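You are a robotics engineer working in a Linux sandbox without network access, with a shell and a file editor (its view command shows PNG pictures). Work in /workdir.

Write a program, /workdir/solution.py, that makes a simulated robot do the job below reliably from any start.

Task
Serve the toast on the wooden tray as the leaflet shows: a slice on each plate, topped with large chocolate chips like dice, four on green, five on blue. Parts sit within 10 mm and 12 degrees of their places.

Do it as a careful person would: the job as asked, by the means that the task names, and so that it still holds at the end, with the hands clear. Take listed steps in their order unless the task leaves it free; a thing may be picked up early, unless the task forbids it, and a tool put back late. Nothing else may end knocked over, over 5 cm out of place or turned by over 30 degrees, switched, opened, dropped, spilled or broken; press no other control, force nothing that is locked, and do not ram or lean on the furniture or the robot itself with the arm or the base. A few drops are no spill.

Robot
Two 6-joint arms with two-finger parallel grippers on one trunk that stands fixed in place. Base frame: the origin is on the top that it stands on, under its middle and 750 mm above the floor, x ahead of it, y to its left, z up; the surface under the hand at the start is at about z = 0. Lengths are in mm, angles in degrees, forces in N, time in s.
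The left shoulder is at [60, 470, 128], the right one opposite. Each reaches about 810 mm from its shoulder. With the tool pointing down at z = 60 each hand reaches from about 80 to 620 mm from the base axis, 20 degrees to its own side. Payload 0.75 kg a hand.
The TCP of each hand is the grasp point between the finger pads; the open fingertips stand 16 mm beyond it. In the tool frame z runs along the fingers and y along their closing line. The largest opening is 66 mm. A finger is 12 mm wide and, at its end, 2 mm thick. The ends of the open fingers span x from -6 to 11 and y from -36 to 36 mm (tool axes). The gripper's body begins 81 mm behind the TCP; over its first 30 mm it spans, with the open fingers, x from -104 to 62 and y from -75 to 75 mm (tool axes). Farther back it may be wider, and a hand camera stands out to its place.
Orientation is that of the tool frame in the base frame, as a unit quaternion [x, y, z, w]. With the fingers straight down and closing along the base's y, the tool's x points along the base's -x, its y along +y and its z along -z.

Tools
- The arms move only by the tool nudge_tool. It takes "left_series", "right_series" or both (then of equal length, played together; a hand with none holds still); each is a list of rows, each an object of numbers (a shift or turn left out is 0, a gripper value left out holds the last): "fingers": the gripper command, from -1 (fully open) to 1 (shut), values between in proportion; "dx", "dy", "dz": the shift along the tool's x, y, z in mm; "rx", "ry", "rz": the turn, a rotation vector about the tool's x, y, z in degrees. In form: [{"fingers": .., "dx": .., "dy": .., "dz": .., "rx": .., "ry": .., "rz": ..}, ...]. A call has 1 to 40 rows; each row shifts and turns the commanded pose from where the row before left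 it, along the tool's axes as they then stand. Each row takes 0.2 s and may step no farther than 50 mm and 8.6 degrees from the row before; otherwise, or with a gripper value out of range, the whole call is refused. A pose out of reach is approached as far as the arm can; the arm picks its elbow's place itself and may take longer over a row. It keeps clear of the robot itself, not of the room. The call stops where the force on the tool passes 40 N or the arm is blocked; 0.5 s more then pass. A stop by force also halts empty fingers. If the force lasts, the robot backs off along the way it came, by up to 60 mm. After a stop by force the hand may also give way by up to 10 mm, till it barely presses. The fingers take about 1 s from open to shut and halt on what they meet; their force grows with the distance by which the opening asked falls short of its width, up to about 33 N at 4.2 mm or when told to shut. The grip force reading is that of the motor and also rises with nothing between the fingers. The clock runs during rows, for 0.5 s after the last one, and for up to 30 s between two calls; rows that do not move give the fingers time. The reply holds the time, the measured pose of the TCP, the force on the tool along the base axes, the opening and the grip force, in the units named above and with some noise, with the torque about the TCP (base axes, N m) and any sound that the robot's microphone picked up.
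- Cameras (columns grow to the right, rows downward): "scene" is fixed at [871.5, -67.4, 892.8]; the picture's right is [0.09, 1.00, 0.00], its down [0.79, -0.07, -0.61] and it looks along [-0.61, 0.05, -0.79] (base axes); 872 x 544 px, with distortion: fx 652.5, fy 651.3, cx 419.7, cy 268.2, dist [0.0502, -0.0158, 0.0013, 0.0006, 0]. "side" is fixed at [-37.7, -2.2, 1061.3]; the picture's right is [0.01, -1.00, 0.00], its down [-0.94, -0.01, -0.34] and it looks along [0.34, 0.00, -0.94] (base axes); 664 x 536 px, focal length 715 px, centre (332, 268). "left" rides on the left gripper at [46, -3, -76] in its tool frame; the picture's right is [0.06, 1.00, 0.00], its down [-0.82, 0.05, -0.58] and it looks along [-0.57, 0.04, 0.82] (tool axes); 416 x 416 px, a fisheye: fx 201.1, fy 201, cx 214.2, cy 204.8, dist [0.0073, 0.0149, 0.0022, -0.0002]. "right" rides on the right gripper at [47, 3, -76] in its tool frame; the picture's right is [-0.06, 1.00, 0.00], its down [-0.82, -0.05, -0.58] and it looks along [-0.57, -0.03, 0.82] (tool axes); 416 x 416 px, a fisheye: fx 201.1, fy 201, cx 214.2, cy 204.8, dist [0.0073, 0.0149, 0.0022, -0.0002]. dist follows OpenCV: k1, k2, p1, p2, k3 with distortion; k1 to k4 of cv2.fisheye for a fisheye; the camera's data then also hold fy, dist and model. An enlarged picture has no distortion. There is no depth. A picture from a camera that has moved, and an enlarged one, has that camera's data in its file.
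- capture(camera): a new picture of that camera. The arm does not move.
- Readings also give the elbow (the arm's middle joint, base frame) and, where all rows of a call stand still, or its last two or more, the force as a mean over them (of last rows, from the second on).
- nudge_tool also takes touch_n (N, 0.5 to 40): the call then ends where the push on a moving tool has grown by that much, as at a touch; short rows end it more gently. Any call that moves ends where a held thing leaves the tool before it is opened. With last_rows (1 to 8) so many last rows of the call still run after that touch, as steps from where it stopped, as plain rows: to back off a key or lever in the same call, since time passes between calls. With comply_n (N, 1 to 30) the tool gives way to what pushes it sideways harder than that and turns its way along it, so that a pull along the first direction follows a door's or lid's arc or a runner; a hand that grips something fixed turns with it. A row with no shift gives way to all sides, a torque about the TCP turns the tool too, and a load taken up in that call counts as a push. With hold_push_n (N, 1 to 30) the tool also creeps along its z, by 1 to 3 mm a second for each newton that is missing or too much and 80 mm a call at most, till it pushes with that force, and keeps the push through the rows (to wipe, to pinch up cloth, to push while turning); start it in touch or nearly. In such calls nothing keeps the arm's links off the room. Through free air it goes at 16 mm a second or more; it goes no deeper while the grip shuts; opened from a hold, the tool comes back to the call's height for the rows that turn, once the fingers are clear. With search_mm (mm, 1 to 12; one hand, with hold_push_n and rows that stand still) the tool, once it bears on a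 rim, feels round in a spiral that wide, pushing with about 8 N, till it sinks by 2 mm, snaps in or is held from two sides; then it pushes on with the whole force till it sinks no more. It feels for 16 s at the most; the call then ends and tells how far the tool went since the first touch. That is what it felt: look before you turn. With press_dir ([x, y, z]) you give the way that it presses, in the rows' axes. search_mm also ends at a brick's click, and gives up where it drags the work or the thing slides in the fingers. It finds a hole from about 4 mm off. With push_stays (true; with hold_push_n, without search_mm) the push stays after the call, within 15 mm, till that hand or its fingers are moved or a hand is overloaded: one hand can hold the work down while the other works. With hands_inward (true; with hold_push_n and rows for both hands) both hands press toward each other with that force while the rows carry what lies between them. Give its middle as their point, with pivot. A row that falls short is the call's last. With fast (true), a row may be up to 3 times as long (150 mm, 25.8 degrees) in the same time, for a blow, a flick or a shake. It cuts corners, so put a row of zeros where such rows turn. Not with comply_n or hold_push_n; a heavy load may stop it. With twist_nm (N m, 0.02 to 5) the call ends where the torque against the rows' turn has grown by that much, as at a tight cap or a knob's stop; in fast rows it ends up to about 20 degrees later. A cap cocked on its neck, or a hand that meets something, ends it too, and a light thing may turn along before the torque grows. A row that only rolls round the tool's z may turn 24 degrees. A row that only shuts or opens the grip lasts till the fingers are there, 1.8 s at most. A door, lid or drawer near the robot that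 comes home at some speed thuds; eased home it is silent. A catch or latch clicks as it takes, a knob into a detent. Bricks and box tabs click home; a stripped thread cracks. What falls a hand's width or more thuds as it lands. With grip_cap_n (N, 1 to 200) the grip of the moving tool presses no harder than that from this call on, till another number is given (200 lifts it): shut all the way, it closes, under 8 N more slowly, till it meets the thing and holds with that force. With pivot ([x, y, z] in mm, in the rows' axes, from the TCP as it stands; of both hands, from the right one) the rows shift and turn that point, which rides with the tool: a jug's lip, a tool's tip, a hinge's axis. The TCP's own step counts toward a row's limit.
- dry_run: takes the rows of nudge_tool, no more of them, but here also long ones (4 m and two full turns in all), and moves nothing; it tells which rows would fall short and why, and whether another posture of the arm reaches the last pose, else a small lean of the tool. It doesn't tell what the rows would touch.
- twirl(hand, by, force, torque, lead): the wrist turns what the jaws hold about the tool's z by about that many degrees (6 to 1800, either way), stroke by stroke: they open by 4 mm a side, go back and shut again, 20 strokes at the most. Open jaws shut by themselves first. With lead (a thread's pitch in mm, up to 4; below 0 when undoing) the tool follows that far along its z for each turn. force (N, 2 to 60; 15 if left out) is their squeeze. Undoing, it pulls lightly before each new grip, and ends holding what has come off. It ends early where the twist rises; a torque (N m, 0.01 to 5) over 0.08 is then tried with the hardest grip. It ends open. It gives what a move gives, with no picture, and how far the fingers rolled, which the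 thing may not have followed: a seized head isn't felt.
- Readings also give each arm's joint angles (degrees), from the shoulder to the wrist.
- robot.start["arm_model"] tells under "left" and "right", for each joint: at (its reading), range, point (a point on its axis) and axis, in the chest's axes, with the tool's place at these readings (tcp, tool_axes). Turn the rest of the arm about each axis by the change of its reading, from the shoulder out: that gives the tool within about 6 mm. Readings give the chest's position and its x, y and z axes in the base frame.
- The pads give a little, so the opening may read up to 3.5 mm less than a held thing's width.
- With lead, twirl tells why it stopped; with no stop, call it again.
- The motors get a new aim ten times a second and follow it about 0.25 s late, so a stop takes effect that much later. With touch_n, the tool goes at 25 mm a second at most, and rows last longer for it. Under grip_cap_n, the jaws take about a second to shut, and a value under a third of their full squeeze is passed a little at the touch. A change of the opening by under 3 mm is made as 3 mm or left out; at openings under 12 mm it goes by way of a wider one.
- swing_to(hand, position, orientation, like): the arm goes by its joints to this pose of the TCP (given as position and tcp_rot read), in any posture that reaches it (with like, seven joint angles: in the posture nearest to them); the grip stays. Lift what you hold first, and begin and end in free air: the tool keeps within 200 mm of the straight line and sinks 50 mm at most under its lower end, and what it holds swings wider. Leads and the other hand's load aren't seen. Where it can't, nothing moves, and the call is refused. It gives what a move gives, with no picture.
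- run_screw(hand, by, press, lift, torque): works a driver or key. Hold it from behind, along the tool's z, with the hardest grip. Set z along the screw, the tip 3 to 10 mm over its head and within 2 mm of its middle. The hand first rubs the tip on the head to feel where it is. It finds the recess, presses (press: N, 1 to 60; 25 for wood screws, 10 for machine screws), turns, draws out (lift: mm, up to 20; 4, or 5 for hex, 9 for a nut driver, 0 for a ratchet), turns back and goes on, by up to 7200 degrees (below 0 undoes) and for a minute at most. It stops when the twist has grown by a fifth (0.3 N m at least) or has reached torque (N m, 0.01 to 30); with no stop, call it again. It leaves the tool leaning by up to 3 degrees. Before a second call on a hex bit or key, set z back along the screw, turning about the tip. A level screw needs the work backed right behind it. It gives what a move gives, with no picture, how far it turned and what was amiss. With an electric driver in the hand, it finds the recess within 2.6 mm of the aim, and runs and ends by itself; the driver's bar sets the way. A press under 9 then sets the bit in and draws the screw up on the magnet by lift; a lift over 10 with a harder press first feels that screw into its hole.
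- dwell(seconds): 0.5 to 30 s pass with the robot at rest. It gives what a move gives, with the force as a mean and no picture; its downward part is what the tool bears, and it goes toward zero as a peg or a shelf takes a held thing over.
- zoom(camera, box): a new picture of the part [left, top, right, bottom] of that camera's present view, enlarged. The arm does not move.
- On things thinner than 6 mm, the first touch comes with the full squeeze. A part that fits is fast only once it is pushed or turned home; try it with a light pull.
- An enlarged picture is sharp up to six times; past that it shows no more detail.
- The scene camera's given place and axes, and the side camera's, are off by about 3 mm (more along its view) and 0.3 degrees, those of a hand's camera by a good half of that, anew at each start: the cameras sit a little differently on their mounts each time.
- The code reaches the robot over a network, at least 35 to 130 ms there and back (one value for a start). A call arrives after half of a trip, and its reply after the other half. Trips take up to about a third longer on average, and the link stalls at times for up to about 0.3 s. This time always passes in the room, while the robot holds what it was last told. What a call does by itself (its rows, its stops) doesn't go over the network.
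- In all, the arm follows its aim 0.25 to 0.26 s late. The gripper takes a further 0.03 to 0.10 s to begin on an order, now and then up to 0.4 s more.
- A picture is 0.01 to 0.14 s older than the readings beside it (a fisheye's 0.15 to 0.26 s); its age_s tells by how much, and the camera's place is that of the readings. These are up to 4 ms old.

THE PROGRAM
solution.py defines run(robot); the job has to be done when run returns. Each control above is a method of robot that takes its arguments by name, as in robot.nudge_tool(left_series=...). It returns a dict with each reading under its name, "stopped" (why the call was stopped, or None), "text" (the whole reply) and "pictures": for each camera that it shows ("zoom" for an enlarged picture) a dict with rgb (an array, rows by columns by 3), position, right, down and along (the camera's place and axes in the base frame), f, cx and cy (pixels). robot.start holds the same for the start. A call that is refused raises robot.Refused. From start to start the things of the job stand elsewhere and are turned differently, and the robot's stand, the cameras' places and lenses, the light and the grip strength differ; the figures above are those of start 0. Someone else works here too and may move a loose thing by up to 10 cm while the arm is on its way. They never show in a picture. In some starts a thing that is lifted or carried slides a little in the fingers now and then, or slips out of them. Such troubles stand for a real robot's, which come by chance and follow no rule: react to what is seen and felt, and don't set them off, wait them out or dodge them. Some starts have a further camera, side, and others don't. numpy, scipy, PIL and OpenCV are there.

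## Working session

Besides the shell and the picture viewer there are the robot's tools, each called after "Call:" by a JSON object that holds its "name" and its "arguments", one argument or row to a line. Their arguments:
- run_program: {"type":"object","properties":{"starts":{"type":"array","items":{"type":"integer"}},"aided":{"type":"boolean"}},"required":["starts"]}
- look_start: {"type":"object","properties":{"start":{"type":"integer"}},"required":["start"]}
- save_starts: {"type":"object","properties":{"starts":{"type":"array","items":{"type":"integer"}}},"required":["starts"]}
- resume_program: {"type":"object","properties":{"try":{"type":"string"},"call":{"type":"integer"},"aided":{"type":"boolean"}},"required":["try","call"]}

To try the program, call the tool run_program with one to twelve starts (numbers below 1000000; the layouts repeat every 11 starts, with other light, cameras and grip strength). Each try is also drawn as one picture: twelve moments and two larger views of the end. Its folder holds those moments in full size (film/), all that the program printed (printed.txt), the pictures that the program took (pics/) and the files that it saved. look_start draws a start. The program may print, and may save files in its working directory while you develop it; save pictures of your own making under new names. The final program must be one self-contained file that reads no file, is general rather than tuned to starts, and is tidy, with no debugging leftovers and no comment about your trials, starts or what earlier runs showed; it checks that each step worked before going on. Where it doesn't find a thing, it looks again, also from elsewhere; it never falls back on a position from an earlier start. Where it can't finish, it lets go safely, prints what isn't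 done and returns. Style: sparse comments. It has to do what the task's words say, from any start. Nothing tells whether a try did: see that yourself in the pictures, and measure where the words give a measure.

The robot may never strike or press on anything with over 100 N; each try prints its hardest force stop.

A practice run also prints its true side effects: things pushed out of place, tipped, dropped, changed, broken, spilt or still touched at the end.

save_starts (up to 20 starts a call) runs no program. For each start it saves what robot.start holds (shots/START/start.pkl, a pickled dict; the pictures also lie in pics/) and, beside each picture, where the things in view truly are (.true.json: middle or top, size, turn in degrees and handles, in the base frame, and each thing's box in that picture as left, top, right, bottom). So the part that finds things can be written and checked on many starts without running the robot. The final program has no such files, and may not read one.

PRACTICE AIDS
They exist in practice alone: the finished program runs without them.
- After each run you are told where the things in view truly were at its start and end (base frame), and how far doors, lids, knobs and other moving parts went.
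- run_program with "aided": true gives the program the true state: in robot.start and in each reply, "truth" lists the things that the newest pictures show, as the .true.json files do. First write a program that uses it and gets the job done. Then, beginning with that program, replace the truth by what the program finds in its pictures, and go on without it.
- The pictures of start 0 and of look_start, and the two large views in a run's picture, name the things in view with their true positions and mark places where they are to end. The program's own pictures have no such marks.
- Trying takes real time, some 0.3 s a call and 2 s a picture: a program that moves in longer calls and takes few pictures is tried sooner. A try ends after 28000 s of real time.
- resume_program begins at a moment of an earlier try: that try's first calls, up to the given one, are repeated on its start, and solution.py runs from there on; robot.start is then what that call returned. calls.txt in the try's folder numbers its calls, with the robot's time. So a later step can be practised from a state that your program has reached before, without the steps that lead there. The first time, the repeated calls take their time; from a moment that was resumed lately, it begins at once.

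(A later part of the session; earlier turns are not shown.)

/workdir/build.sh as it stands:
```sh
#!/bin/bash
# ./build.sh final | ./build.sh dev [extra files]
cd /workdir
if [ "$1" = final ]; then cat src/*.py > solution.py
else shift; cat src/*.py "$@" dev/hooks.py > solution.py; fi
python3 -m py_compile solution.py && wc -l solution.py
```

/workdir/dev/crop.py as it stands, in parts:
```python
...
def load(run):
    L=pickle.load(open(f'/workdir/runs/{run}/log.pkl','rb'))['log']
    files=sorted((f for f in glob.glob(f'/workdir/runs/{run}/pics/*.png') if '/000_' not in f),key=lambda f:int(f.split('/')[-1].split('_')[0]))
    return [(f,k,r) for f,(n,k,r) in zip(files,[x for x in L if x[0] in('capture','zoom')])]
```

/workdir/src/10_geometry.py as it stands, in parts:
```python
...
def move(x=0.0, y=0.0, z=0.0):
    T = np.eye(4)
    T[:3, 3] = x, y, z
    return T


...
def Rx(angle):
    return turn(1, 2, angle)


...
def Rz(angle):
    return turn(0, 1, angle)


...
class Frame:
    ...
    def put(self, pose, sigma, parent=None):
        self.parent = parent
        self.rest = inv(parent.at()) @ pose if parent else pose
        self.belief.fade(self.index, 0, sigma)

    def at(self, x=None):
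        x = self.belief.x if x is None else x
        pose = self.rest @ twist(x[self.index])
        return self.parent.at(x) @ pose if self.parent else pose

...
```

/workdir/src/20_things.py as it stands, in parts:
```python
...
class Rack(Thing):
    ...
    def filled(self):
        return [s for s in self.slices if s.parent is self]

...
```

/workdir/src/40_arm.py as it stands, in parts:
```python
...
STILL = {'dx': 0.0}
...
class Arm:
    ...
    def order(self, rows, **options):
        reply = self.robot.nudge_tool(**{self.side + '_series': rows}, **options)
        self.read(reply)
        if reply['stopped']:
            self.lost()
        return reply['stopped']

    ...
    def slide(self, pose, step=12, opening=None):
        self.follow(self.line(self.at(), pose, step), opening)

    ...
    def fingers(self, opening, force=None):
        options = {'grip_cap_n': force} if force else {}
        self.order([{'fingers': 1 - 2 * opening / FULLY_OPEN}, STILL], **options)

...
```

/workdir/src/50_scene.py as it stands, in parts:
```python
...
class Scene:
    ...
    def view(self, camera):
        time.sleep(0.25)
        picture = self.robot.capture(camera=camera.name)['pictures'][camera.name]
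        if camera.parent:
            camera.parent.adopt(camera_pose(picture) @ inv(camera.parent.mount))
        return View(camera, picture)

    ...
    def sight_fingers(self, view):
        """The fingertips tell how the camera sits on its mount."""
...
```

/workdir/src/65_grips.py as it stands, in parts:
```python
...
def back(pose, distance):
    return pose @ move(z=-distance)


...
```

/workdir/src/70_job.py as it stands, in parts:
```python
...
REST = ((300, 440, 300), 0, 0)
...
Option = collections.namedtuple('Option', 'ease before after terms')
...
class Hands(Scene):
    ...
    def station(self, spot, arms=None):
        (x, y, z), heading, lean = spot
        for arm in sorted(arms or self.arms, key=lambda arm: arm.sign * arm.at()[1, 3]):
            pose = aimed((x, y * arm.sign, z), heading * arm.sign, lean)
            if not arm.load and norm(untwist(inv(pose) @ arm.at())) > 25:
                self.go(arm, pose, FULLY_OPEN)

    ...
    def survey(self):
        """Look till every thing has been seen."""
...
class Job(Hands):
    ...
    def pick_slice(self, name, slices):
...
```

```bash
cd /workdir && cat > dev/gl2.py <<'E'
import pickle,sys,glob
R=[]
for f in sorted(sum((glob.glob(f'/workdir/runs/{p}*/log.pkl') for p in sys.argv[1:]),[])):
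    L=[x for x in pickle.load(open(f,'rb'))['log'] if x[0]=='nudge_tool' and isinstance(x[2],dict)]
    mx=max(max(r['left_gripper_force'],r['right_gripper_force']) for _,_,r in L)
    for i,(n,k,r) in enumerate(L):
        h='left' if 'left_series' in k else 'right'; rows=k[h+'_series']
        if 'fingers' in rows[0] and len(rows)<=2:
            o=33*(1-rows[0]['fingers'])
            if 11.35<o<11.45:
                W=L[i-1][2][h+'_opening']; A=W+round(o-W)
                R.append((round(A,1),f.split('/')[-2][:3]+'/'+f.split('/')[-2][9:],round(mx),W,round(r['time_s']-L[i-1][2]['time_s'],1),' '.join(f"{x[2][h+'_opening']}/{x[2][h+'_gripper_force']:.1f}" for x in L[i:i+3])))
import collections
G=collections.defaultdict(list)
for r in R: G[r[0]].append(r)
for A in sorted(G):
    ok=[r for r in G[A] if len(set(x.split('/')[0] for x in r[5].split()))==1 and r[4]<2]
    print(A,len(G[A]),'quiet',len(ok),collections.Counter(r[5][:4] for r in ok))
    for r in G[A]:
        if r not in ok: print('     ',*r[1:])
E
python3 dev/gl2.py 023 025 026 027 028 029 032 035 036 037
```

```text
11.0 42 quiet 40 Counter({'11.6': 17, '11.5': 9, '11.7': 6, '11.4': 4, '11.8': 4})
      027/12 25 30.0 1.7 11.9/0.6 11.6/1.3 11.6/1.6
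      029/12 26 30.0 1.2 10.6/4.5 11.9/1.2 11.9/1.5
11.1 9 quiet 9 Counter({'11.7': 5, '11.5': 3, '11.8': 1})
11.2 1 quiet 1 Counter({'11.3': 1})
11.4 3 quiet 0 Counter()
      027/14 33 30.4 1.2 10.3/6.5 11.7/1.8 11.7/1.7
      029/21 34 30.4 1.2 10.3/5.2 11.8/1.5 11.8/0.5
      032/0 34 30.4 1.2 10.4/5.5 11.6/1.4 11.6/1.8
11.5 2 quiet 1 Counter({'11.5': 1})
      027/19 34 29.5 1.4 14.2/0.1 11.5/1.3 11.5/1.8
11.6 9 quiet 2 Counter({'11.6': 1, '11.8': 1})
      026/2 34 29.6 1.2 10.0/5.3 11.6/1.0 11.6/0.6
      028/13 34 30.6 1.3 10.2/6.0 11.7/1.4 11.7/1.3
      029/20 34 29.6 1.2 10.2/5.5 11.6/1.4 11.6/1.8
      029/29 24 29.6 2.1 12.1/0.0 11.3/7.9 11.3/0.1
      032/22 33 29.6 1.2 10.3/5.5 11.8/1.4 11.8/1.9
      036/40 21 29.6 2.1 14.8/0.0 12.2/1.6 11.8/1.1
      037/29 7 29.6 1.6 10.9/7.1 11.7/1.9 11.7/1.6
11.7 7 quiet 2 Counter({'11.5': 1, '12.0': 1})
      029/12 26 29.7 1.7 11.9/0.9 11.2/1.2 11.6/1.8
      035/35 32 29.7 1.3 11.5/1.2 11.7/0.6 11.7/1.1
      035/37 26 29.7 1.7 11.4/8.6 11.1/0.4 11.7/1.5
      036/42 27 29.7 1.8 11.6/8.4 11.9/1.5 11.9/1.9
      037/12 10 29.7 2.2 11.2/0.0 11.6/1.2 11.6/1.4
11.8 4 quiet 1 Counter({'11.5': 1})
      029/25 26 29.8 1.8 11.2/8.2 11.8/1.5 11.5/1.9
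      032/32 32 29.8 1.2 10.2/5.0 11.7/1.9 11.7/1.5
      035/38 25 29.8 1.8 10.7/6.4 13.9/0.0 11.7/1.0
11.9 13 quiet 12 Counter({'11.5': 7, '11.6': 4, '11.9': 1})
      029/26 34 29.9 1.1 10.2/5.5 11.6/1.5 11.6/0.9
```

```bash
cd /workdir && cat > dev/xgrip.py <<'E'

def run(robot):
    job = Job(robot); rng = np.random.default_rng(1)
    for arm in job.arms: job.sight_fingers(job.view(arm.camera))
    job.survey(); job.station(REST)
    job.slice_places = lambda arm, *a: [Option(1, arm.at(), None, None)]
    def grips(arm):
        home = arm.at()
        for k in range(50):
            if k % 2 == 0:
                arm.slide(home @ move(y=rng.uniform(-1.5, 1.5)) @ Rz(rng.uniform(-2, 2)) @ Rx(rng.uniform(-1.5, 1.5)))
            A = arm.opening + round(11.33 - arm.opening); t = robot.t
            arm.fingers(A + .42, 200); s = [(arm.opening, arm.squeeze)]; t = robot.t - t
            for n in (1, 3): arm.order([STILL] * n); s.append((arm.opening, arm.squeeze))
            f = np.array(s)[:, 1]; o = np.array(s)[:, 0]
            print(f'{A:.1f}>' + (f'{o[-1]}/{f.mean():.1f}' if np.ptp(o) < .3 and np.ptp(f) < 2 else 'K' + ','.join(f'{a}/{b:.0f}' for a, b in s)) + 'T' * (t > 1.75), end=' ')
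            arm.fingers(30)
        print()
    def pinch(arm, toast, *a):
        grips(arm); arm.slide(back(arm.at(), 70))
        toast.put(toast.at(), np.zeros(6)); toast.known = True
        raise Trouble
    job.pinch = pinch
    for _ in range(2):
        try: job.pick_slice('green', job.rack.filled())
        except Trouble as e: print(e)
E
./build.sh dev dev/xgrip.py
```

```text
1975 solution.py
```

Call:
{"name": "run_program", "arguments": {
  "starts": [12,40,38],
  "aided": true
}}

```text
start 12: the program ran to its end; ended at 605 s after 487 calls; force stops 0; side effects: none; picture: runs/039_start12/film.png
truly, at the start (base frame, mm): wooden tray middle [281.0, 12.0, 9.0], turned 83.0 degrees; green plate middle [158.0, 305.0, 10.0], turned 86.0 degrees; toast slice middle [351.0, 328.0, 67.0], turned -94.0 degrees; large chocolate chip middle [567.0, -281.0, 10.0], turned -52.0 degrees; large chocolate chip middle [578.0, -242.0, 10.0], turned -5.0 degrees; large chocolate chip middle [553.0, -209.0, 10.0], turned 42.0 degrees; large chocolate chip middle [512.0, -208.0, 10.0], turned 89.0 degrees; blue plate middle [148.0, -307.0, 10.0], turned -19.0 degrees; toast slice middle [403.0, 325.0, 67.0], turned -94.0 degrees; large chocolate chip middle [486.0, -239.0, 10.0], turned 136.0 degrees; large chocolate chip middle [494.0, -279.0, 10.0], turned -177.0 degrees; large chocolate chip middle [530.0, -298.0, 10.0], turned -130.0 degrees; large chocolate chip middle [548.0, -251.0, 10.0], turned -83.0 degrees; large chocolate chip middle [514.0, -251.0, 10.0], turned -36.0 degrees; leaflet middle [569.0, 142.0, 133.0], turned -92.0 degrees; wooden toast stand middle [377.0, 326.0, 28.0], turned -94.0 degrees
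truly, at the end (base frame, mm): wooden tray middle [281.0, 12.0, 9.0], turned 83.0 degrees; green plate middle [158.0, 305.0, 10.0], turned 86.0 degrees; toast slice middle [352.0, 329.0, 67.0], turned -93.0 degrees; large chocolate chip middle [567.0, -281.0, 10.0], turned -52.0 degrees; large chocolate chip middle [578.0, -242.0, 10.0], turned -5.0 degrees; large chocolate chip middle [553.0, -209.0, 10.0], turned 42.0 degrees; large chocolate chip middle [512.0, -208.0, 10.0], turned 89.0 degrees; blue plate middle [148.0, -307.0, 10.0], turned -19.0 degrees; toast slice middle [406.0, 325.0, 67.0], turned -94.0 degrees; large chocolate chip middle [486.0, -239.0, 10.0], turned 136.0 degrees; large chocolate chip middle [494.0, -279.0, 10.0], turned -177.0 degrees; large chocolate chip middle [530.0, -298.0, 10.0], turned -130.0 degrees; large chocolate chip middle [548.0, -251.0, 10.0], turned -83.0 degrees; large chocolate chip middle [514.0, -251.0, 10.0], turned -36.0 degrees; wooden toast stand middle [378.0, 327.0, 28.0], turned -94.0 degrees; leaflet middle [569.0, 142.0, 133.0], turned -92.0 degrees
11.0>11.6/1.8 11.7>12.5/0.1T 11.7>10.9/3.3 11.7>12.2/0.7 11.0>11.6/1.3 11.7>12.2/1.1 11.0>11.6/1.4 11.7>10.9/3.4 11.7>11.9/0.6 11.0>11.6/1.5 11.7>10.9/3.6 11.7>12.2/0.9 11.4>10.6/4.0 11.7>12.5/0.3 11.7>10.9/3.2 11.7>12.2/1.0 11.0>11.6/1.4 11.7>11.9/0.7 11.0>11.6/1.6 11.7>10.9/3.1 11.7>12.2/0.9 11.4>10.6/4.1 11.4>11.9/0.7 11.0>K10.6/4,14.5/0,11.9/1 11.0>K11.9/0,11.6/2,11.6/1 11.7>12.5/0.1 11.7>10.9/3.3 11.0>11.9/1.0T 11.0>11.9/1.0T 11.7>12.2/0.5 11.0>11.6/1.2 11.7>12.5/0.0 11.7>10.9/3.0 11.0>11.6/1.5 11.7>10.9/2.7 11.0>11.6/1.2 11.7>10.9/3.5 11.0>K10.6/6,11.6/1,11.6/2 11.7>11.9/0.8 11.0>11.6/1.3 11.7>10.9/2.8 11.0>11.6/1.7 11.7>11.2/2.5 11.0>11.6/1.0 11.7>11.9/1.1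 11.0>11.6/1.7 11.7>12.2/1.2 11.0>11.6/1.5 11.7>10.9/3.3 11.7>11.9/0.6 

11.0>11.6/1.5 11.7>10.9/3.6 11.7>12.2/0.6 11.0>11.6/1.4 11.7>11.9/0.9 11.0>11.6/1.6 11.7>10.6/3.9 11.7>11.9/0.5 11.0>11.6/1.0 11.7>12.5/0.0 11.7>10.6/3.5 11.7>12.2/0.9 11.4>10.6/4.2 11.4>11.9/1.2 11.0>11.6/1.6 11.7>12.5/0.1 11.7>10.9/3.4 11.7>12.2/0.9 11.0>11.6/1.5 11.7>11.9/0.8 11.0>11.6/1.6 11.7>12.5/0.1 11.7>10.9/3.7 11.7>12.2/0.7 11.0>11.6/1.4 11.7>11.9/0.6 11.0>11.6/1.7 11.7>12.5/0.1 11.7>10.9/3.6 11.7>12.2/1.0 11.4>10.6/3.9 11.7>12.5/0.0 11.7>12.5/0.2 11.7>12.5/0.0 11.7>12.5/0.1 11.7>12.5/0.1 11.7>K10.6/3,10.9/4,10.9/4 11.7>12.2/1.1 11.4>10.6/4.2 11.7>12.5/0.1 11.7>10.9/3.2 11.7>12.2/0.5 11.0>11.6/1.3 11.7>11.9/1.0 11.0>11.6/1.3 11.7>12.5/0.2 11.7>10.9/3.3 11.7>12.2/1.2 11.4>10.9/3.4 11.7>12.2/0.9 

calls 487 pics 14 time 604.8

start 40: the program ran to its end; ended at 560 s after 493 calls; force stops 0; side effects: none; picture: runs/039_start40/film.png
truly, at the start (base frame, mm): wooden tray middle [286.0, 20.0, 9.0], turned 174.0 degrees; green plate middle [214.0, 306.0, 10.0], turned 174.0 degrees; toast slice middle [377.0, 262.0, 67.0], turned -84.0 degrees; large chocolate chip middle [458.0, -332.0, 10.0], turned -89.0 degrees; large chocolate chip middle [490.0, -307.0, 10.0], turned -42.0 degrees; large chocolate chip middle [491.0, -266.0, 10.0], turned 5.0 degrees; large chocolate chip middle [459.0, -240.0, 10.0], turned 52.0 degrees; blue plate middle [147.0, -254.0, 10.0], turned 90.0 degrees; toast slice middle [428.0, 268.0, 67.0], turned -84.0 degrees; large chocolate chip middle [419.0, -249.0, 10.0], turned 99.0 degrees; large chocolate chip middle [401.0, -286.0, 10.0], turned 146.0 degrees; large chocolate chip middle [418.0, -323.0, 10.0], turned -167.0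 degrees; large chocolate chip middle [461.0, -296.0, 10.0], turned -120.0 degrees; large chocolate chip middle [434.0, -276.0, 10.0], turned -73.0 degrees; wide yellow dish middle [448.0, -286.0, 16.0], turned -89.0 degrees; wooden toast stand middle [403.0, 265.0, 28.0], turned -84.0 degrees
truly, at the end (base frame, mm): wooden tray middle [286.0, 20.0, 9.0], turned 174.0 degrees; green plate middle [214.0, 306.0, 10.0], turned 174.0 degrees; toast slice middle [379.0, 264.0, 67.0], turned -86.0 degrees; large chocolate chip middle [458.0, -332.0, 10.0], turned -89.0 degrees; large chocolate chip middle [490.0, -307.0, 10.0], turned -42.0 degrees; large chocolate chip middle [491.0, -266.0, 10.0], turned 5.0 degrees; large chocolate chip middle [459.0, -240.0, 10.0], turned 52.0 degrees; blue plate middle [147.0, -254.0, 10.0], turned 90.0 degrees; toast slice middle [432.0, 268.0, 67.0], turned -85.0 degrees; large chocolate chip middle [419.0, -249.0, 10.0], turned 99.0 degrees; large chocolate chip middle [401.0, -286.0, 10.0], turned 146.0 degrees; large chocolate chip middle [418.0, -323.0, 10.0], turned -167.0 degrees; large chocolate chip middle [461.0, -296.0, 10.0], turned -120.0 degrees; large chocolate chip middle [434.0, -276.0, 10.0], turned -73.0 degrees; wooden toast stand middle [406.0, 266.0, 28.0], turned -86.0 degrees; leaflet middle [617.0, 80.0, 133.0], turned -89.0 degrees
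11.0>11.8/1.7 11.6>12.2/0.6 11.0>K11.0/5,12.5/1,11.0/0 11.4>11.8/1.3 11.0>K14.1/0,14.1/0,11.8/1 11.6>12.2/0.7 11.0>11.8/1.3 11.6>12.2/0.9 11.4>10.6/3.5 11.6>12.2/1.0 STOPPED 77 stopped in row 1 (left hand): the held thing left the tool; the commanded pose is now the measured one
11.0>K11.8/7,10.6/5,10.6/6 11.0>11.8/1.1 11.6>12.2/0.7 STOPPED 90 stopped in row 1 (left hand): the held thing left the tool; the commanded pose is now the measured one
11.0>K11.8/7,14.8/0,11.8/2 11.6>12.2/1.0 11.0>11.0/0.1T 11.0>11.4/0.2 11.4>12.2/0.1 11.4>12.2/0.0 11.4>12.2/0.1 11.4>12.2/0.1 11.4>12.2/0.1 11.4>12.2/0.1 11.4>12.2/0.1 11.4>12.2/0.1 11.4>12.2/0.0 11.4>12.2/0.0 11.4>12.2/0.1 11.4>12.2/0.1 11.4>11.4/0.3 11.4>11.4/0.1 11.4>11.4/0.1 11.4>11.4/0.1 11.4>11.4/0.1 11.4>11.4/0.0 11.4>11.4/0.0 11.4>11.4/0.0 11.4>11.4/0.0 11.4>11.4/0.2 11.4>11.4/0.1 11.6>11.8/0.0 11.6>11.8/0.0 11.6>11.8/0.2 11.6>11.8/0.0 11.6>11.8/0.0 11.6>11.8/0.1 11.6>11.8/0.1 11.6>11.8/0.1 11.6>11.8/0.0 11.6>11.8/0.1 

11.6>12.2/1.0 11.0>K10.6/5,12.2/1,14.8/0T 11.0>K8.4/14,11.0/0,11.0/0 11.0>11.0/0.0 11.0>11.4/0.0 11.4>12.2/0.1 11.4>12.2/0.0 11.4>12.2/0.1 11.4>12.2/0.0 11.4>12.2/0.1 11.4>12.2/0.0 11.4>12.2/0.0 11.4>12.2/0.1 11.4>12.2/0.1 11.4>12.2/0.1 11.4>12.2/0.1 11.4>12.2/0.1 11.4>12.2/0.1 11.4>12.2/0.1 11.4>12.2/0.1 11.4>12.2/0.0 11.4>12.2/0.0 11.4>12.2/0.1 11.4>12.2/0.1 11.4>12.2/0.0 11.4>12.2/0.0 11.4>12.2/0.0 11.4>12.2/0.1 11.4>12.2/0.0 11.4>12.2/0.0 11.4>12.2/0.0 11.4>12.2/0.0 11.4>12.2/0.1 11.4>12.2/0.1 11.4>11.4/0.0 11.4>11.4/0.0 11.4>11.4/0.1 11.4>11.4/0.1 11.4>11.4/0.0 11.4>11.4/0.0 11.4>11.4/0.1 11.4>11.4/0.1 11.4>11.4/0.1 11.4>11.4/0.1 11.4>11.4/0.1 11.4>11.4/0.1 11.4>11.4/0.0 11.4>11.4/0.1 11.4>11.4/0.1 11.4>11.4/0.1 

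calls 493 pics 14 time 559.8

start 38: the program ran to its end; ended at 586 s after 485 calls; force stops 0; side effects: none; picture: runs/039_start38/film.png
truly, at the start (base frame, mm): wooden tray middle [269.0, 9.0, 9.0], turned -15.0 degrees; green plate middle [179.0, 287.0, 10.0], turned -48.0 degrees; toast slice middle [413.0, 270.0, 67.0], turned -106.0 degrees; large chocolate chip middle [448.0, -435.0, 10.0], turned -90.0 degrees; large chocolate chip middle [481.0, -411.0, 10.0], turned -43.0 degrees; large chocolate chip middle [482.0, -370.0, 10.0], turned 4.0 degrees; large chocolate chip middle [451.0, -344.0, 10.0], turned 51.0 degrees; blue plate middle [166.0, -261.0, 10.0], turned 12.0 degrees; toast slice middle [463.0, 256.0, 67.0], turned -106.0 degrees; large chocolate chip middle [411.0, -351.0, 10.0], turned 98.0 degrees; large chocolate chip middle [392.0, -387.0, 10.0], turned 145.0 degrees; large chocolate chip middle [408.0, -424.0, 10.0], turned -168.0 degrees; large chocolate chip middle [452.0, -400.0, 10.0], turned -121.0 degrees; large chocolate chip middle [425.0, -379.0, 10.0], turned -74.0 degrees; wooden toast stand middle [438.0, 263.0, 28.0], turned -106.0 degrees; wide yellow dish middle [439.0, -389.0, 16.0], turned -90.0 degrees
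truly, at the end (base frame, mm): wooden tray middle [269.0, 9.0, 9.0], turned -15.0 degrees; green plate middle [179.0, 287.0, 10.0], turned -48.0 degrees; toast slice middle [415.0, 270.0, 67.0], turned -106.0 degrees; large chocolate chip middle [448.0, -435.0, 10.0], turned -90.0 degrees; large chocolate chip middle [481.0, -411.0, 10.0], turned -43.0 degrees; large chocolate chip middle [482.0, -370.0, 10.0], turned 4.0 degrees; large chocolate chip middle [451.0, -344.0, 10.0], turned 51.0 degrees; blue plate middle [166.0, -261.0, 10.0], turned 12.0 degrees; toast slice middle [466.0, 256.0, 67.0], turned -107.0 degrees; large chocolate chip middle [411.0, -351.0, 10.0], turned 98.0 degrees; large chocolate chip middle [392.0, -387.0, 10.0], turned 145.0 degrees; large chocolate chip middle [408.0, -424.0, 10.0], turned -168.0 degrees; large chocolate chip middle [452.0, -400.0, 10.0], turned -121.0 degrees; large chocolate chip middle [425.0, -379.0, 10.0], turned -74.0 degrees; wooden toast stand middle [440.0, 263.0, 28.0], turned -107.0 degrees; leaflet middle [616.0, -14.0, 133.0], turned -89.0 degrees
11.0>11.5/1.2 11.5>11.8/0.9 11.8>12.2/0.7 11.1>11.7/1.2 11.7>12.0/0.7 11.0>11.5/1.2 11.5>12.0/1.3 11.0>11.5/1.5 11.5>11.8/1.0 11.8>12.2/0.5 11.1>11.7/1.1 11.7>12.0/0.7 11.0>11.5/1.5 11.5>12.0/1.0 11.0>11.5/1.1 11.5>12.0/1.1 11.0>11.5/1.6 11.5>12.0/1.1 11.0>11.5/1.5 11.5>12.0/1.0 11.0>11.5/1.2 11.5>12.0/0.7 11.0>11.5/1.3 11.5>12.0/1.3 11.0>11.5/1.2 11.5>11.8/1.1 11.8>12.2/0.5 11.1>11.8/1.1 11.8>12.2/0.6 11.1>11.5/1.4 11.5>12.0/0.9 11.0>11.5/1.4 11.5>11.8/0.8 11.8>12.2/0.6 11.1>11.7/1.1 11.7>12.2/0.7 11.1>11.7/1.8 11.7>12.0/1.2 11.0>11.5/1.4 11.5>12.0/0.8 11.8>12.2/0.7 11.1>11.7/1.1 11.7>12.2/0.7 11.1>11.7/1.3 11.7>12.0/0.8 11.0>11.5/1.7 11.5>11.8/0.7 11.8>12.2/0.2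 11.1>11.7/1.3 11.7>12.0/0.6 

11.0>11.5/1.5 11.5>12.0/1.0 11.0>11.5/1.4 11.5>12.0/0.6 11.0>11.5/1.4 11.5>11.8/0.7 11.8>12.2/0.5 11.1>11.7/1.3 11.7>12.2/1.4 11.1>11.7/1.2 11.7>12.0/0.4 11.0>11.5/1.2 11.5>11.8/1.0 11.8>12.2/0.7 11.1>11.7/1.2 11.7>12.0/0.8 11.0>11.5/1.6 11.5>11.8/0.7 11.0>11.5/1.4 11.5>12.0/1.1 11.0>11.5/1.6 11.5>12.0/0.9 11.0>11.5/1.6 11.5>11.8/0.8 11.0>11.5/1.7 11.5>12.0/0.9 11.0>11.5/1.7 11.5>11.8/0.8 11.8>12.2/0.7 11.3>11.7/1.3 11.7>12.0/0.7 11.0>11.5/1.4 11.5>12.2/0.9 11.1>11.5/1.2 11.5>12.2/1.1 11.1>11.5/1.0 11.5>12.0/0.9 11.0>11.5/1.4 11.5>12.2/1.2 11.1>11.5/1.3 11.5>12.2/1.1 11.1>11.7/1.3 11.7>12.2/0.9 11.1>11.8/1.8 11.8>12.2/1.2 11.1>11.7/1.3 11.7>12.0/0.6 11.0>11.5/1.6 11.5>12.2/1.0 11.1>11.5/1.3 

calls 485 pics 14 time 586.2
```

```bash
cd /workdir && cat > dev/xgrip.py <<'E'

def run(robot):
    job = Job(robot); rng = np.random.default_rng(1)
    F = lambda o: 1 - o / 33
    def one(arm, W, n, deep=10.5, rest=12.0):
        arm.fingers(W); t = robot.t
        arm.order([{'fingers': F(deep), 'dz': .05}] + [{'dx': .01}] * n + [{'fingers': F(rest), 'dz': -.05}, STILL], grip_cap_n=200)
        s = [(arm.opening, arm.squeeze)]; t = robot.t - t
        for n in (1, 3): arm.order([STILL] * n); s.append((arm.opening, arm.squeeze))
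        f = np.array(s)[:, 1]; o = np.array(s)[:, 0]
        print((f'{o[-1]}/{f.mean():.0f}' if np.ptp(o) < .3 and np.ptp(f) < 2 else 'K' + ','.join(f'{a}/{b:.0f}' for a, b in s)), end=' ')
        return o[-1], t
    good = []
    for W, n in ((30, 0), (17, 0), (30, 1), (17, 1), (30, 2), (17, 2)):
        print('free', W, n, end=': '); r = np.array([one(job.left, W, n) for _ in range(4)]); print(r[:, 1].round(1))
        if (r[:, 0] < 11.3).sum() >= 3: good.append((W, n))
    for arm in job.arms: arm.fingers(66); job.sight_fingers(job.view(arm.camera))
    job.survey(); job.station(REST)
    job.slice_places = lambda arm, *a: [Option(1, arm.at(), None, None)]
    def grips(arm):
        home = arm.at(); W, n = good[0]; good.append(good.pop(0)); print('toast', W, n)
        for k in range(30):
            if k % 2 == 0:
                arm.slide(home @ move(y=rng.uniform(-1.5, 1.5)) @ Rz(rng.uniform(-2, 2)) @ Rx(rng.uniform(-1.5, 1.5)))
            one(arm, W, n); arm.fingers(30)
        print()
    def pinch(arm, toast, *a):
        grips(arm); arm.slide(back(arm.at(), 70))
        toast.put(toast.at(), np.zeros(6)); toast.known = True
        raise Trouble
    job.pinch = pinch
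    for _ in range(2 * bool(good)):
        try: job.pick_slice('green', job.rack.filled())
        except Trouble as e: print(e)
E
./build.sh dev dev/xgrip.py
```

```text
1983 solution.py
```

Call:
{"name": "run_program", "arguments": {
  "starts": [40,12],
  "aided": true
}}

```text
start 40: the program ran to its end; ended at 616 s after 464 calls; force stops 0; side effects: none; picture: runs/040_start40/film.png
truly, at the start (base frame, mm): wooden tray middle [286.0, 20.0, 9.0], turned 174.0 degrees; green plate middle [214.0, 306.0, 10.0], turned 174.0 degrees; toast slice middle [377.0, 262.0, 67.0], turned -84.0 degrees; large chocolate chip middle [458.0, -332.0, 10.0], turned -89.0 degrees; large chocolate chip middle [490.0, -307.0, 10.0], turned -42.0 degrees; large chocolate chip middle [491.0, -266.0, 10.0], turned 5.0 degrees; large chocolate chip middle [459.0, -240.0, 10.0], turned 52.0 degrees; blue plate middle [147.0, -254.0, 10.0], turned 90.0 degrees; toast slice middle [428.0, 268.0, 67.0], turned -84.0 degrees; large chocolate chip middle [419.0, -249.0, 10.0], turned 99.0 degrees; large chocolate chip middle [401.0, -286.0, 10.0], turned 146.0 degrees; large chocolate chip middle [418.0, -323.0, 10.0], turned -167.0 degrees; large chocolate chip middle [461.0, -296.0, 10.0], turned -120.0 degrees; large chocolate chip middle [434.0, -276.0, 10.0], turned -73.0 degrees; wide yellow dish middle [448.0, -286.0, 16.0], turned -89.0 degrees; wooden toast stand middle [403.0, 265.0, 28.0], turned -84.0 degrees
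truly, at the end (base frame, mm): wooden tray middle [286.0, 20.0, 9.0], turned 174.0 degrees; green plate middle [214.0, 306.0, 10.0], turned 174.0 degrees; toast slice middle [380.0, 264.0, 67.0], turned -85.0 degrees; large chocolate chip middle [458.0, -332.0, 10.0], turned -89.0 degrees; large chocolate chip middle [490.0, -307.0, 10.0], turned -42.0 degrees; large chocolate chip middle [491.0, -266.0, 10.0], turned 5.0 degrees; large chocolate chip middle [459.0, -240.0, 10.0], turned 52.0 degrees; blue plate middle [147.0, -254.0, 10.0], turned 90.0 degrees; toast slice middle [430.0, 268.0, 67.0], turned -83.0 degrees; large chocolate chip middle [419.0, -249.0, 10.0], turned 99.0 degrees; large chocolate chip middle [401.0, -286.0, 10.0], turned 146.0 degrees; large chocolate chip middle [418.0, -323.0, 10.0], turned -167.0 degrees; large chocolate chip middle [461.0, -296.0, 10.0], turned -120.0 degrees; large chocolate chip middle [434.0, -276.0, 10.0], turned -73.0 degrees; wooden toast stand middle [405.0, 266.0, 28.0], turned -85.0 degrees; leaflet middle [617.0, 80.0, 133.0], turned -89.0 degrees
free 30 0: 12.9/0 12.9/0 12.9/0 12.9/0 [1.8 1.9 2.  1.9]
free 17 0: 12.9/0 12.9/0 12.9/0 12.9/0 [1.8 1.7 1.8 1.9]
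free 30 1: 12.9/0 12.9/0 12.9/0 12.9/0 [2.4 2.  2.  2. ]
free 17 1: 12.9/0 12.9/0 12.9/0 12.9/0 [2.  1.8 2.1 2. ]
free 30 2: 12.9/0 12.9/0 11.0/0 11.0/0 [1.8 1.9 1.8 1.9]
free 17 2: 11.0/0 11.0/0 11.0/0 11.0/0 [1.8 1.7 1.5 1.7]
toast 17 2
10.6/5 10.6/5 10.6/4 STOPPED 142 stopped in row 3 (left hand): the held thing left the tool; the commanded pose is now the measured one
K13.7/0,8.4/13,10.6/1 12.2/0 10.6/1 11.0/1 11.0/0 11.0/0 11.0/0 12.2/0 10.6/1 12.2/0 10.6/1 12.2/0 10.6/1 12.2/0 10.6/1 12.2/0 10.6/1 11.0/1 11.0/0 12.2/0 10.6/1 11.0/1 11.0/0 13.3/0 10.6/1 12.2/0 12.2/0 

toast 17 2
STOPPED 301 stopped in row 3 (left hand): the held thing left the tool; the commanded pose is now the measured one
K13.3/0,11.0/1,11.0/1 12.5/0 11.0/1 11.0/0 12.2/0 11.0/0 12.2/0 10.6/1 12.2/0 10.6/1 11.0/1 11.0/0 12.2/0 10.6/1 12.2/0 10.6/1 12.2/0 10.6/1 12.2/0 11.0/0 12.2/0 10.6/1 12.2/0 10.6/1 12.2/0 10.6/1 11.8/0 11.0/1 12.2/0 10.3/1 

calls 464 pics 14 time 616.4

start 12: the program ran to its end; ended at 164 s after 116 calls; force stops 0; side effects: none; picture: runs/040_start12/film.png
truly, at the start (base frame, mm): wooden tray middle [281.0, 12.0, 9.0], turned 83.0 degrees; green plate middle [158.0, 305.0, 10.0], turned 86.0 degrees; toast slice middle [351.0, 328.0, 67.0], turned -94.0 degrees; large chocolate chip middle [567.0, -281.0, 10.0], turned -52.0 degrees; large chocolate chip middle [578.0, -242.0, 10.0], turned -5.0 degrees; large chocolate chip middle [553.0, -209.0, 10.0], turned 42.0 degrees; large chocolate chip middle [512.0, -208.0, 10.0], turned 89.0 degrees; blue plate middle [148.0, -307.0, 10.0], turned -19.0 degrees; toast slice middle [403.0, 325.0, 67.0], turned -94.0 degrees; large chocolate chip middle [486.0, -239.0, 10.0], turned 136.0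 degrees; large chocolate chip middle [494.0, -279.0, 10.0], turned -177.0 degrees; large chocolate chip middle [530.0, -298.0, 10.0], turned -130.0 degrees; large chocolate chip middle [548.0, -251.0, 10.0], turned -83.0 degrees; large chocolate chip middle [514.0, -251.0, 10.0], turned -36.0 degrees; leaflet middle [569.0, 142.0, 133.0], turned -92.0 degrees; wooden toast stand middle [377.0, 326.0, 28.0], turned -94.0 degrees
truly, at the end (base frame, mm): wooden tray middle [281.0, 12.0, 9.0], turned 83.0 degrees; green plate middle [158.0, 305.0, 10.0], turned 86.0 degrees; toast slice middle [351.0, 328.0, 67.0], turned -94.0 degrees; large chocolate chip middle [567.0, -281.0, 10.0], turned -52.0 degrees; large chocolate chip middle [578.0, -242.0, 10.0], turned -5.0 degrees; large chocolate chip middle [553.0, -209.0, 10.0], turned 42.0 degrees; large chocolate chip middle [512.0, -208.0, 10.0], turned 89.0 degrees; blue plate middle [148.0, -307.0, 10.0], turned -19.0 degrees; toast slice middle [403.0, 325.0, 67.0], turned -94.0 degrees; large chocolate chip middle [486.0, -239.0, 10.0], turned 136.0 degrees; large chocolate chip middle [494.0, -279.0, 10.0], turned -177.0 degrees; large chocolate chip middle [530.0, -298.0, 10.0], turned -130.0 degrees; large chocolate chip middle [548.0, -251.0, 10.0], turned -83.0 degrees; large chocolate chip middle [514.0, -251.0, 10.0], turned -36.0 degrees; wooden toast stand middle [377.0, 326.0, 28.0], turned -94.0 degrees; wide yellow dish middle [531.0, -251.0, 16.0], turned -52.0 degrees
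free 30 0: 12.9/0 12.9/0 12.9/0 12.9/0 [1.9 1.9 1.9 1.9]
free 17 0: 12.9/0 12.9/0 12.9/0 12.9/0 [1.9 1.9 1.9 2. ]
free 30 1: 12.9/0 12.9/0 12.9/0 12.9/0 [1.9 2.1 2.4 1.8]
free 17 1: 12.9/0 12.9/0 12.9/0 12.9/0 [1.6 1.6 1.9 1.6]
free 30 2: 12.9/0 12.9/0 12.9/0 12.9/0 [2.  1.9 2.1 2.1]
free 17 2: 12.9/0 12.9/0 12.9/0 12.9/0 [1.8 1.8 1.8 1.8]
calls 116 pics 10 time 163.5
```

```bash
cd /workdir && cat > dev/xgrip.py <<'E'

def run(robot):
    job = Job(robot); rng = np.random.default_rng(1)
    F = lambda o: 1 - o / 33
    def one(arm, W, want=10.9):
        arm.fingers(W); t = robot.t
        A = arm.opening + round(want - arm.opening)
        arm.order([{'fingers': F(A + .1), 'dz': .05}, {'fingers': F(A + 1.2), 'dz': -.05}, STILL], grip_cap_n=200)
        s = [(arm.opening, arm.squeeze)]; t = robot.t - t
        for n in (1, 3): arm.order([STILL] * n); s.append((arm.opening, arm.squeeze))
        f = np.array(s)[:, 1]; o = np.array(s)[:, 0]
        print(f'{A:.1f}>' + (f'{o[-1]}/{f.mean():.1f}' if np.ptp(o) < .3 and np.ptp(f) < 2 else 'K' + ','.join(f'{a}/{b:.0f}' for a, b in s)), end=' ')
    for _ in range(5): one(job.left, 30)
    for arm in job.arms: arm.fingers(66); job.sight_fingers(job.view(arm.camera))
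    job.survey(); job.station(REST)
    job.slice_places = lambda arm, *a: [Option(1, arm.at(), None, None)]
    def grips(arm):
        home = arm.at(); print()
        for k in range(24):
            if k % 2 == 0:
                arm.slide(home @ move(y=rng.uniform(-1.5, 1.5)) @ Rz(rng.uniform(-2, 2)) @ Rx(rng.uniform(-1.5, 1.5)))
            one(arm, 30); arm.fingers(30)
    def pinch(arm, toast, *a):
        grips(arm); arm.slide(back(arm.at(), 70))
        toast.put(toast.at(), np.zeros(6)); toast.known = True
        raise Trouble
    job.pinch = pinch
    for _ in range(2):
        try: job.pick_slice('green', job.rack.filled())
        except Trouble as e: print(e)
E
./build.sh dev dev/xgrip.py
```

```text
1979 solution.py
```

Call:
{"name": "run_program", "arguments": {
  "starts": [40,12],
  "aided": true
}}

```text
start 40: the program ran to its end; ended at 381 s after 322 calls; force stops 0; side effects: none; picture: runs/041_start40/film.png
truly, at the start (base frame, mm): wooden tray middle [286.0, 20.0, 9.0], turned 174.0 degrees; green plate middle [214.0, 306.0, 10.0], turned 174.0 degrees; toast slice middle [377.0, 262.0, 67.0], turned -84.0 degrees; large chocolate chip middle [458.0, -332.0, 10.0], turned -89.0 degrees; large chocolate chip middle [490.0, -307.0, 10.0], turned -42.0 degrees; large chocolate chip middle [491.0, -266.0, 10.0], turned 5.0 degrees; large chocolate chip middle [459.0, -240.0, 10.0], turned 52.0 degrees; blue plate middle [147.0, -254.0, 10.0], turned 90.0 degrees; toast slice middle [428.0, 268.0, 67.0], turned -84.0 degrees; large chocolate chip middle [419.0, -249.0, 10.0], turned 99.0 degrees; large chocolate chip middle [401.0, -286.0, 10.0], turned 146.0 degrees; large chocolate chip middle [418.0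, -323.0, 10.0], turned -167.0 degrees; large chocolate chip middle [461.0, -296.0, 10.0], turned -120.0 degrees; large chocolate chip middle [434.0, -276.0, 10.0], turned -73.0 degrees; wide yellow dish middle [448.0, -286.0, 16.0], turned -89.0 degrees; wooden toast stand middle [403.0, 265.0, 28.0], turned -84.0 degrees
truly, at the end (base frame, mm): wooden tray middle [286.0, 20.0, 9.0], turned 174.0 degrees; green plate middle [214.0, 306.0, 10.0], turned 174.0 degrees; toast slice middle [378.0, 263.0, 67.0], turned -83.0 degrees; large chocolate chip middle [458.0, -332.0, 10.0], turned -89.0 degrees; large chocolate chip middle [490.0, -307.0, 10.0], turned -42.0 degrees; large chocolate chip middle [491.0, -266.0, 10.0], turned 5.0 degrees; large chocolate chip middle [459.0, -240.0, 10.0], turned 52.0 degrees; blue plate middle [147.0, -254.0, 10.0], turned 90.0 degrees; toast slice middle [431.0, 267.0, 67.0], turned -83.0 degrees; large chocolate chip middle [419.0, -249.0, 10.0], turned 99.0 degrees; large chocolate chip middle [401.0, -286.0, 10.0], turned 146.0 degrees; large chocolate chip middle [418.0, -323.0, 10.0], turned -167.0 degrees; large chocolate chip middle [461.0, -296.0, 10.0], turned -120.0 degrees; large chocolate chip middle [434.0, -276.0, 10.0], turned -73.0 degrees; wooden toast stand middle [404.0, 265.0, 28.0], turned -83.0 degrees; leaflet middle [617.0, 80.0, 133.0], turned -89.0 degrees
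11.0>11.0/0.0 11.0>11.0/0.1 11.0>11.0/0.1 11.0>11.0/0.1 11.0>11.0/0.1 
10.6>11.8/1.9 10.6>11.4/1.9 10.4>10.6/4.0 10.6>11.4/2.1 10.4>11.4/2.4 10.4>11.4/2.1 10.4>10.6/4.0 10.6>10.6/4.5 10.6>11.4/1.6 10.4>10.6/4.3 10.6>11.4/1.9 10.6>11.4/2.1 10.4>11.4/2.0 10.4>11.4/1.9 10.4>10.6/4.1 10.6>11.8/0.0 10.6>10.6/0.2 10.6>10.6/0.3 10.6>11.0/0.3 11.0>11.0/0.1 11.0>11.0/0.1 11.0>11.0/0.0 11.0>11.0/0.1 11.0>11.0/0.1 

11.0>10.6/4.2 10.6>10.6/4.0 10.6>11.8/1.9 10.6>11.4/1.9 10.6>10.6/4.5 10.6>11.4/1.9 10.4>10.6/4.2 10.6>10.6/4.5 10.6>11.4/1.9 10.4>10.6/4.2 10.6>11.8/1.7 10.6>11.4/2.1 10.4>11.4/1.6 10.4>11.4/2.0 10.4>11.4/2.1 10.4>11.4/2.1 10.4>11.4/2.0 10.4>11.4/2.0 10.4>10.6/3.5 10.6>10.6/4.1 10.6>11.4/1.7 10.6>11.4/2.0 10.4>11.4/2.0 10.4>11.4/2.1 
calls 322 pics 14 time 381.0

start 12: the program ran to its end; ended at 415 s after 323 calls; force stops 0; side effects: none; picture: runs/041_start12/film.png
truly, at the start (base frame, mm): wooden tray middle [281.0, 12.0, 9.0], turned 83.0 degrees; green plate middle [158.0, 305.0, 10.0], turned 86.0 degrees; toast slice middle [351.0, 328.0, 67.0], turned -94.0 degrees; large chocolate chip middle [567.0, -281.0, 10.0], turned -52.0 degrees; large chocolate chip middle [578.0, -242.0, 10.0], turned -5.0 degrees; large chocolate chip middle [553.0, -209.0, 10.0], turned 42.0 degrees; large chocolate chip middle [512.0, -208.0, 10.0], turned 89.0 degrees; blue plate middle [148.0, -307.0, 10.0], turned -19.0 degrees; toast slice middle [403.0, 325.0, 67.0], turned -94.0 degrees; large chocolate chip middle [486.0, -239.0, 10.0], turned 136.0 degrees; large chocolate chip middle [494.0, -279.0, 10.0], turned -177.0 degrees; large chocolate chip middle [530.0, -298.0, 10.0], turned -130.0 degrees; large chocolate chip middle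 [548.0, -251.0, 10.0], turned -83.0 degrees; large chocolate chip middle [514.0, -251.0, 10.0], turned -36.0 degrees; leaflet middle [569.0, 142.0, 133.0], turned -92.0 degrees; wooden toast stand middle [377.0, 326.0, 28.0], turned -94.0 degrees
truly, at the end (base frame, mm): wooden tray middle [281.0, 12.0, 9.0], turned 83.0 degrees; green plate middle [158.0, 305.0, 10.0], turned 86.0 degrees; toast slice middle [353.0, 329.0, 67.0], turned -93.0 degrees; large chocolate chip middle [567.0, -281.0, 10.0], turned -52.0 degrees; large chocolate chip middle [578.0, -242.0, 10.0], turned -5.0 degrees; large chocolate chip middle [553.0, -209.0, 10.0], turned 42.0 degrees; large chocolate chip middle [512.0, -208.0, 10.0], turned 89.0 degrees; blue plate middle [148.0, -307.0, 10.0], turned -19.0 degrees; toast slice middle [406.0, 325.0, 67.0], turned -92.0 degrees; large chocolate chip middle [486.0, -239.0, 10.0], turned 136.0 degrees; large chocolate chip middle [494.0, -279.0, 10.0], turned -177.0 degrees; large chocolate chip middle [530.0, -298.0, 10.0], turned -130.0 degrees; large chocolate chip middle [548.0, -251.0, 10.0], turned -83.0 degrees; large chocolate chip middle [514.0, -251.0, 10.0], turned -36.0 degrees; wooden toast stand middle [379.0, 328.0, 28.0], turned -92.0 degrees; leaflet middle [569.0, 142.0, 133.0], turned -92.0 degrees
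11.0>10.9/0.1 11.0>10.9/0.0 11.0>10.9/0.0 11.0>10.9/0.0 11.0>10.9/0.0 
11.0>11.6/1.5 10.7>11.6/2.1 10.4>11.2/2.2 10.4>11.2/2.3 10.4>11.2/2.4 10.4>11.2/2.5 11.0>11.6/1.4 10.7>11.6/1.8 10.4>11.2/2.2 10.4>11.2/2.5 10.4>11.2/2.7 10.4>11.2/2.7 11.0>11.6/1.3 10.7>11.6/2.0 10.4>11.2/2.5 10.4>11.2/2.4 10.4>11.2/2.5 10.4>11.2/3.0 11.0>11.6/1.6 10.7>11.6/1.4 10.4>11.2/2.3 10.4>11.2/2.5 10.4>11.2/2.0 10.4>11.2/2.7 

11.0>11.6/1.6 10.7>11.6/1.8 10.4>11.2/2.2 10.4>11.2/2.2 10.4>11.2/2.4 10.4>11.2/2.6 11.0>11.6/1.3 10.7>11.6/1.7 10.4>11.2/2.5 10.4>11.2/2.3 10.4>11.2/2.2 10.4>11.2/2.7 11.0>11.6/1.5 10.7>11.6/2.0 10.4>11.2/2.2 10.4>11.2/2.4 10.4>11.2/2.8 10.4>11.2/2.5 11.0>11.6/1.3 10.7>11.6/1.6 10.4>11.2/2.3 10.4>11.2/2.3 10.4>11.2/2.3 10.4>11.2/2.2 
calls 323 pics 14 time 415.1
```

```bash
cd /workdir && cat > dev/xgrip.py <<'E'

def run(robot):
    job = Job(robot); rng = np.random.default_rng(1)
    F = lambda o: 1 - o / 33
    def one(arm, want, more):
        A = arm.opening + round(want - arm.opening)
        arm.order([{'fingers': F(A + .1), 'dz': .05}] + [{'fingers': F(A + m), 'dz': -.05} for m in more] + [STILL], grip_cap_n=200)
        s = [(arm.opening, arm.squeeze)]
        arm.order([STILL] * 2); s.append((arm.opening, arm.squeeze))
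        f = np.array(s)[:, 1]; o = np.array(s)[:, 0]
        print(f'{A:.1f}>' + (f'{o[-1]}/{f.mean():.1f}' if np.ptp(o) < .3 and np.ptp(f) < 2 else 'K' + ','.join(f'{a}/{b:.0f}' for a, b in s)), end=' ')
        return o[-1] - A
    top = 1.3
    for more in ([1.3], [1.45], [1.6], [1.75], [1.9], [2.1], [1.2, 2.4]):
        print(more, end=' '); r = []
        for _ in range(2): job.left.fingers(0); print(job.left.opening, end=' '); job.left.fingers(30); r.append(one(job.left, 11, more))
        if max(r) < 1 and more[-1] < 1.8: top = more[0]
    for arm in job.arms: arm.fingers(66); job.sight_fingers(job.view(arm.camera))
    job.survey(); job.station(REST)
    job.slice_places = lambda arm, *a: [Option(1, arm.at(), None, None)]
    def grips(arm):
        home = arm.at(); print('\n', top)
        for k in range(14):
            arm.slide(back(home, 45), 25); arm.fingers(0); arm.fingers(30)
            arm.slide(home @ move(y=rng.uniform(-1.5, 1.5)) @ Rz(rng.uniform(-2, 2)) @ Rx(rng.uniform(-1.5, 1.5)))
            one(arm, 11, [top]); arm.fingers(30)
    def pinch(arm, toast, *a):
        grips(arm); arm.slide(back(arm.at(), 70))
        toast.put(toast.at(), np.zeros(6)); toast.known = True
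        raise Trouble
    job.pinch = pinch
    for _ in range(2):
        try: job.pick_slice('green', job.rack.filled())
        except Trouble as e: print(e)
E
./build.sh dev dev/xgrip.py
```

```text
1983 solution.py
```

Call:
{"name": "run_program", "arguments": {
  "starts": [40],
  "aided": true
}}

```text
start 40: the program ran to its end; ended at 408 s after 293 calls; force stops 0; side effects: none; picture: runs/042_start40/film.png
truly, at the start (base frame, mm): wooden tray middle [286.0, 20.0, 9.0], turned 174.0 degrees; green plate middle [214.0, 306.0, 10.0], turned 174.0 degrees; toast slice middle [377.0, 262.0, 67.0], turned -84.0 degrees; large chocolate chip middle [458.0, -332.0, 10.0], turned -89.0 degrees; large chocolate chip middle [490.0, -307.0, 10.0], turned -42.0 degrees; large chocolate chip middle [491.0, -266.0, 10.0], turned 5.0 degrees; large chocolate chip middle [459.0, -240.0, 10.0], turned 52.0 degrees; blue plate middle [147.0, -254.0, 10.0], turned 90.0 degrees; toast slice middle [428.0, 268.0, 67.0], turned -84.0 degrees; large chocolate chip middle [419.0, -249.0, 10.0], turned 99.0 degrees; large chocolate chip middle [401.0, -286.0, 10.0], turned 146.0 degrees; large chocolate chip middle [418.0, -323.0, 10.0], turned -167.0 degrees; large chocolate chip middle [461.0, -296.0, 10.0], turned -120.0 degrees; large chocolate chip middle [434.0, -276.0, 10.0], turned -73.0 degrees; wide yellow dish middle [448.0, -286.0, 16.0], turned -89.0 degrees; wooden toast stand middle [403.0, 265.0, 28.0], turned -84.0 degrees
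truly, at the end (base frame, mm): wooden tray middle [286.0, 20.0, 9.0], turned 174.0 degrees; green plate middle [214.0, 306.0, 10.0], turned 174.0 degrees; toast slice middle [378.0, 262.0, 67.0], turned -84.0 degrees; large chocolate chip middle [458.0, -332.0, 10.0], turned -89.0 degrees; large chocolate chip middle [490.0, -307.0, 10.0], turned -42.0 degrees; large chocolate chip middle [491.0, -266.0, 10.0], turned 5.0 degrees; large chocolate chip middle [459.0, -240.0, 10.0], turned 52.0 degrees; blue plate middle [147.0, -254.0, 10.0], turned 90.0 degrees; toast slice middle [430.0, 269.0, 67.0], turned -84.0 degrees; large chocolate chip middle [419.0, -249.0, 10.0], turned 99.0 degrees; large chocolate chip middle [401.0, -286.0, 10.0], turned 146.0 degrees; large chocolate chip middle [418.0, -323.0, 10.0], turned -167.0 degrees; large chocolate chip middle [461.0, -296.0, 10.0], turned -120.0 degrees; large chocolate chip middle [434.0, -276.0, 10.0], turned -73.0 degrees; wooden toast stand middle [404.0, 265.0, 28.0], turned -84.0 degrees; leaflet middle [617.0, 80.0, 133.0], turned -89.0 degrees
[1.3] 0.0 11.0>11.0/0.2 0.0 11.0>11.0/0.0 [1.45] 0.0 11.0>11.0/0.1 0.0 11.0>11.0/0.1 [1.6] 0.0 11.0>11.0/0.1 0.0 11.0>11.0/0.1 [1.75] 0.0 11.0>11.0/0.1 0.0 11.0>11.0/0.1 [1.9] 0.0 11.0>14.1/0.1 0.0 11.0>14.1/0.1 [2.1] 0.0 11.0>14.1/0.0 0.0 11.0>14.1/0.0 [1.2, 2.4] 0.0 11.0>14.1/0.1 0.0 11.0>14.1/0.1 
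 1.75
11.0>11.8/1.4 11.0>11.8/1.2 11.0>11.8/1.5 11.0>13.7/0.0 11.0>11.8/1.1 11.0>11.8/0.9 11.0>12.5/0.1 11.0>11.0/0.1 11.0>11.0/0.3 11.0>11.0/0.2 11.0>11.0/0.2 11.0>11.0/0.1 11.0>11.0/0.1 11.0>11.0/0.2 

 1.75
11.0>11.8/1.5 11.0>13.7/0.1 11.0>11.8/0.9 11.0>13.7/0.1 11.0>12.5/0.0 11.0>11.0/0.2 11.0>11.0/0.1 11.0>11.0/0.2 11.0>11.0/0.0 11.0>11.0/0.1 11.0>11.0/0.2 11.0>11.0/0.3 11.0>11.0/0.3 11.0>11.0/0.2 
calls 293 pics 14 time 408.0
```

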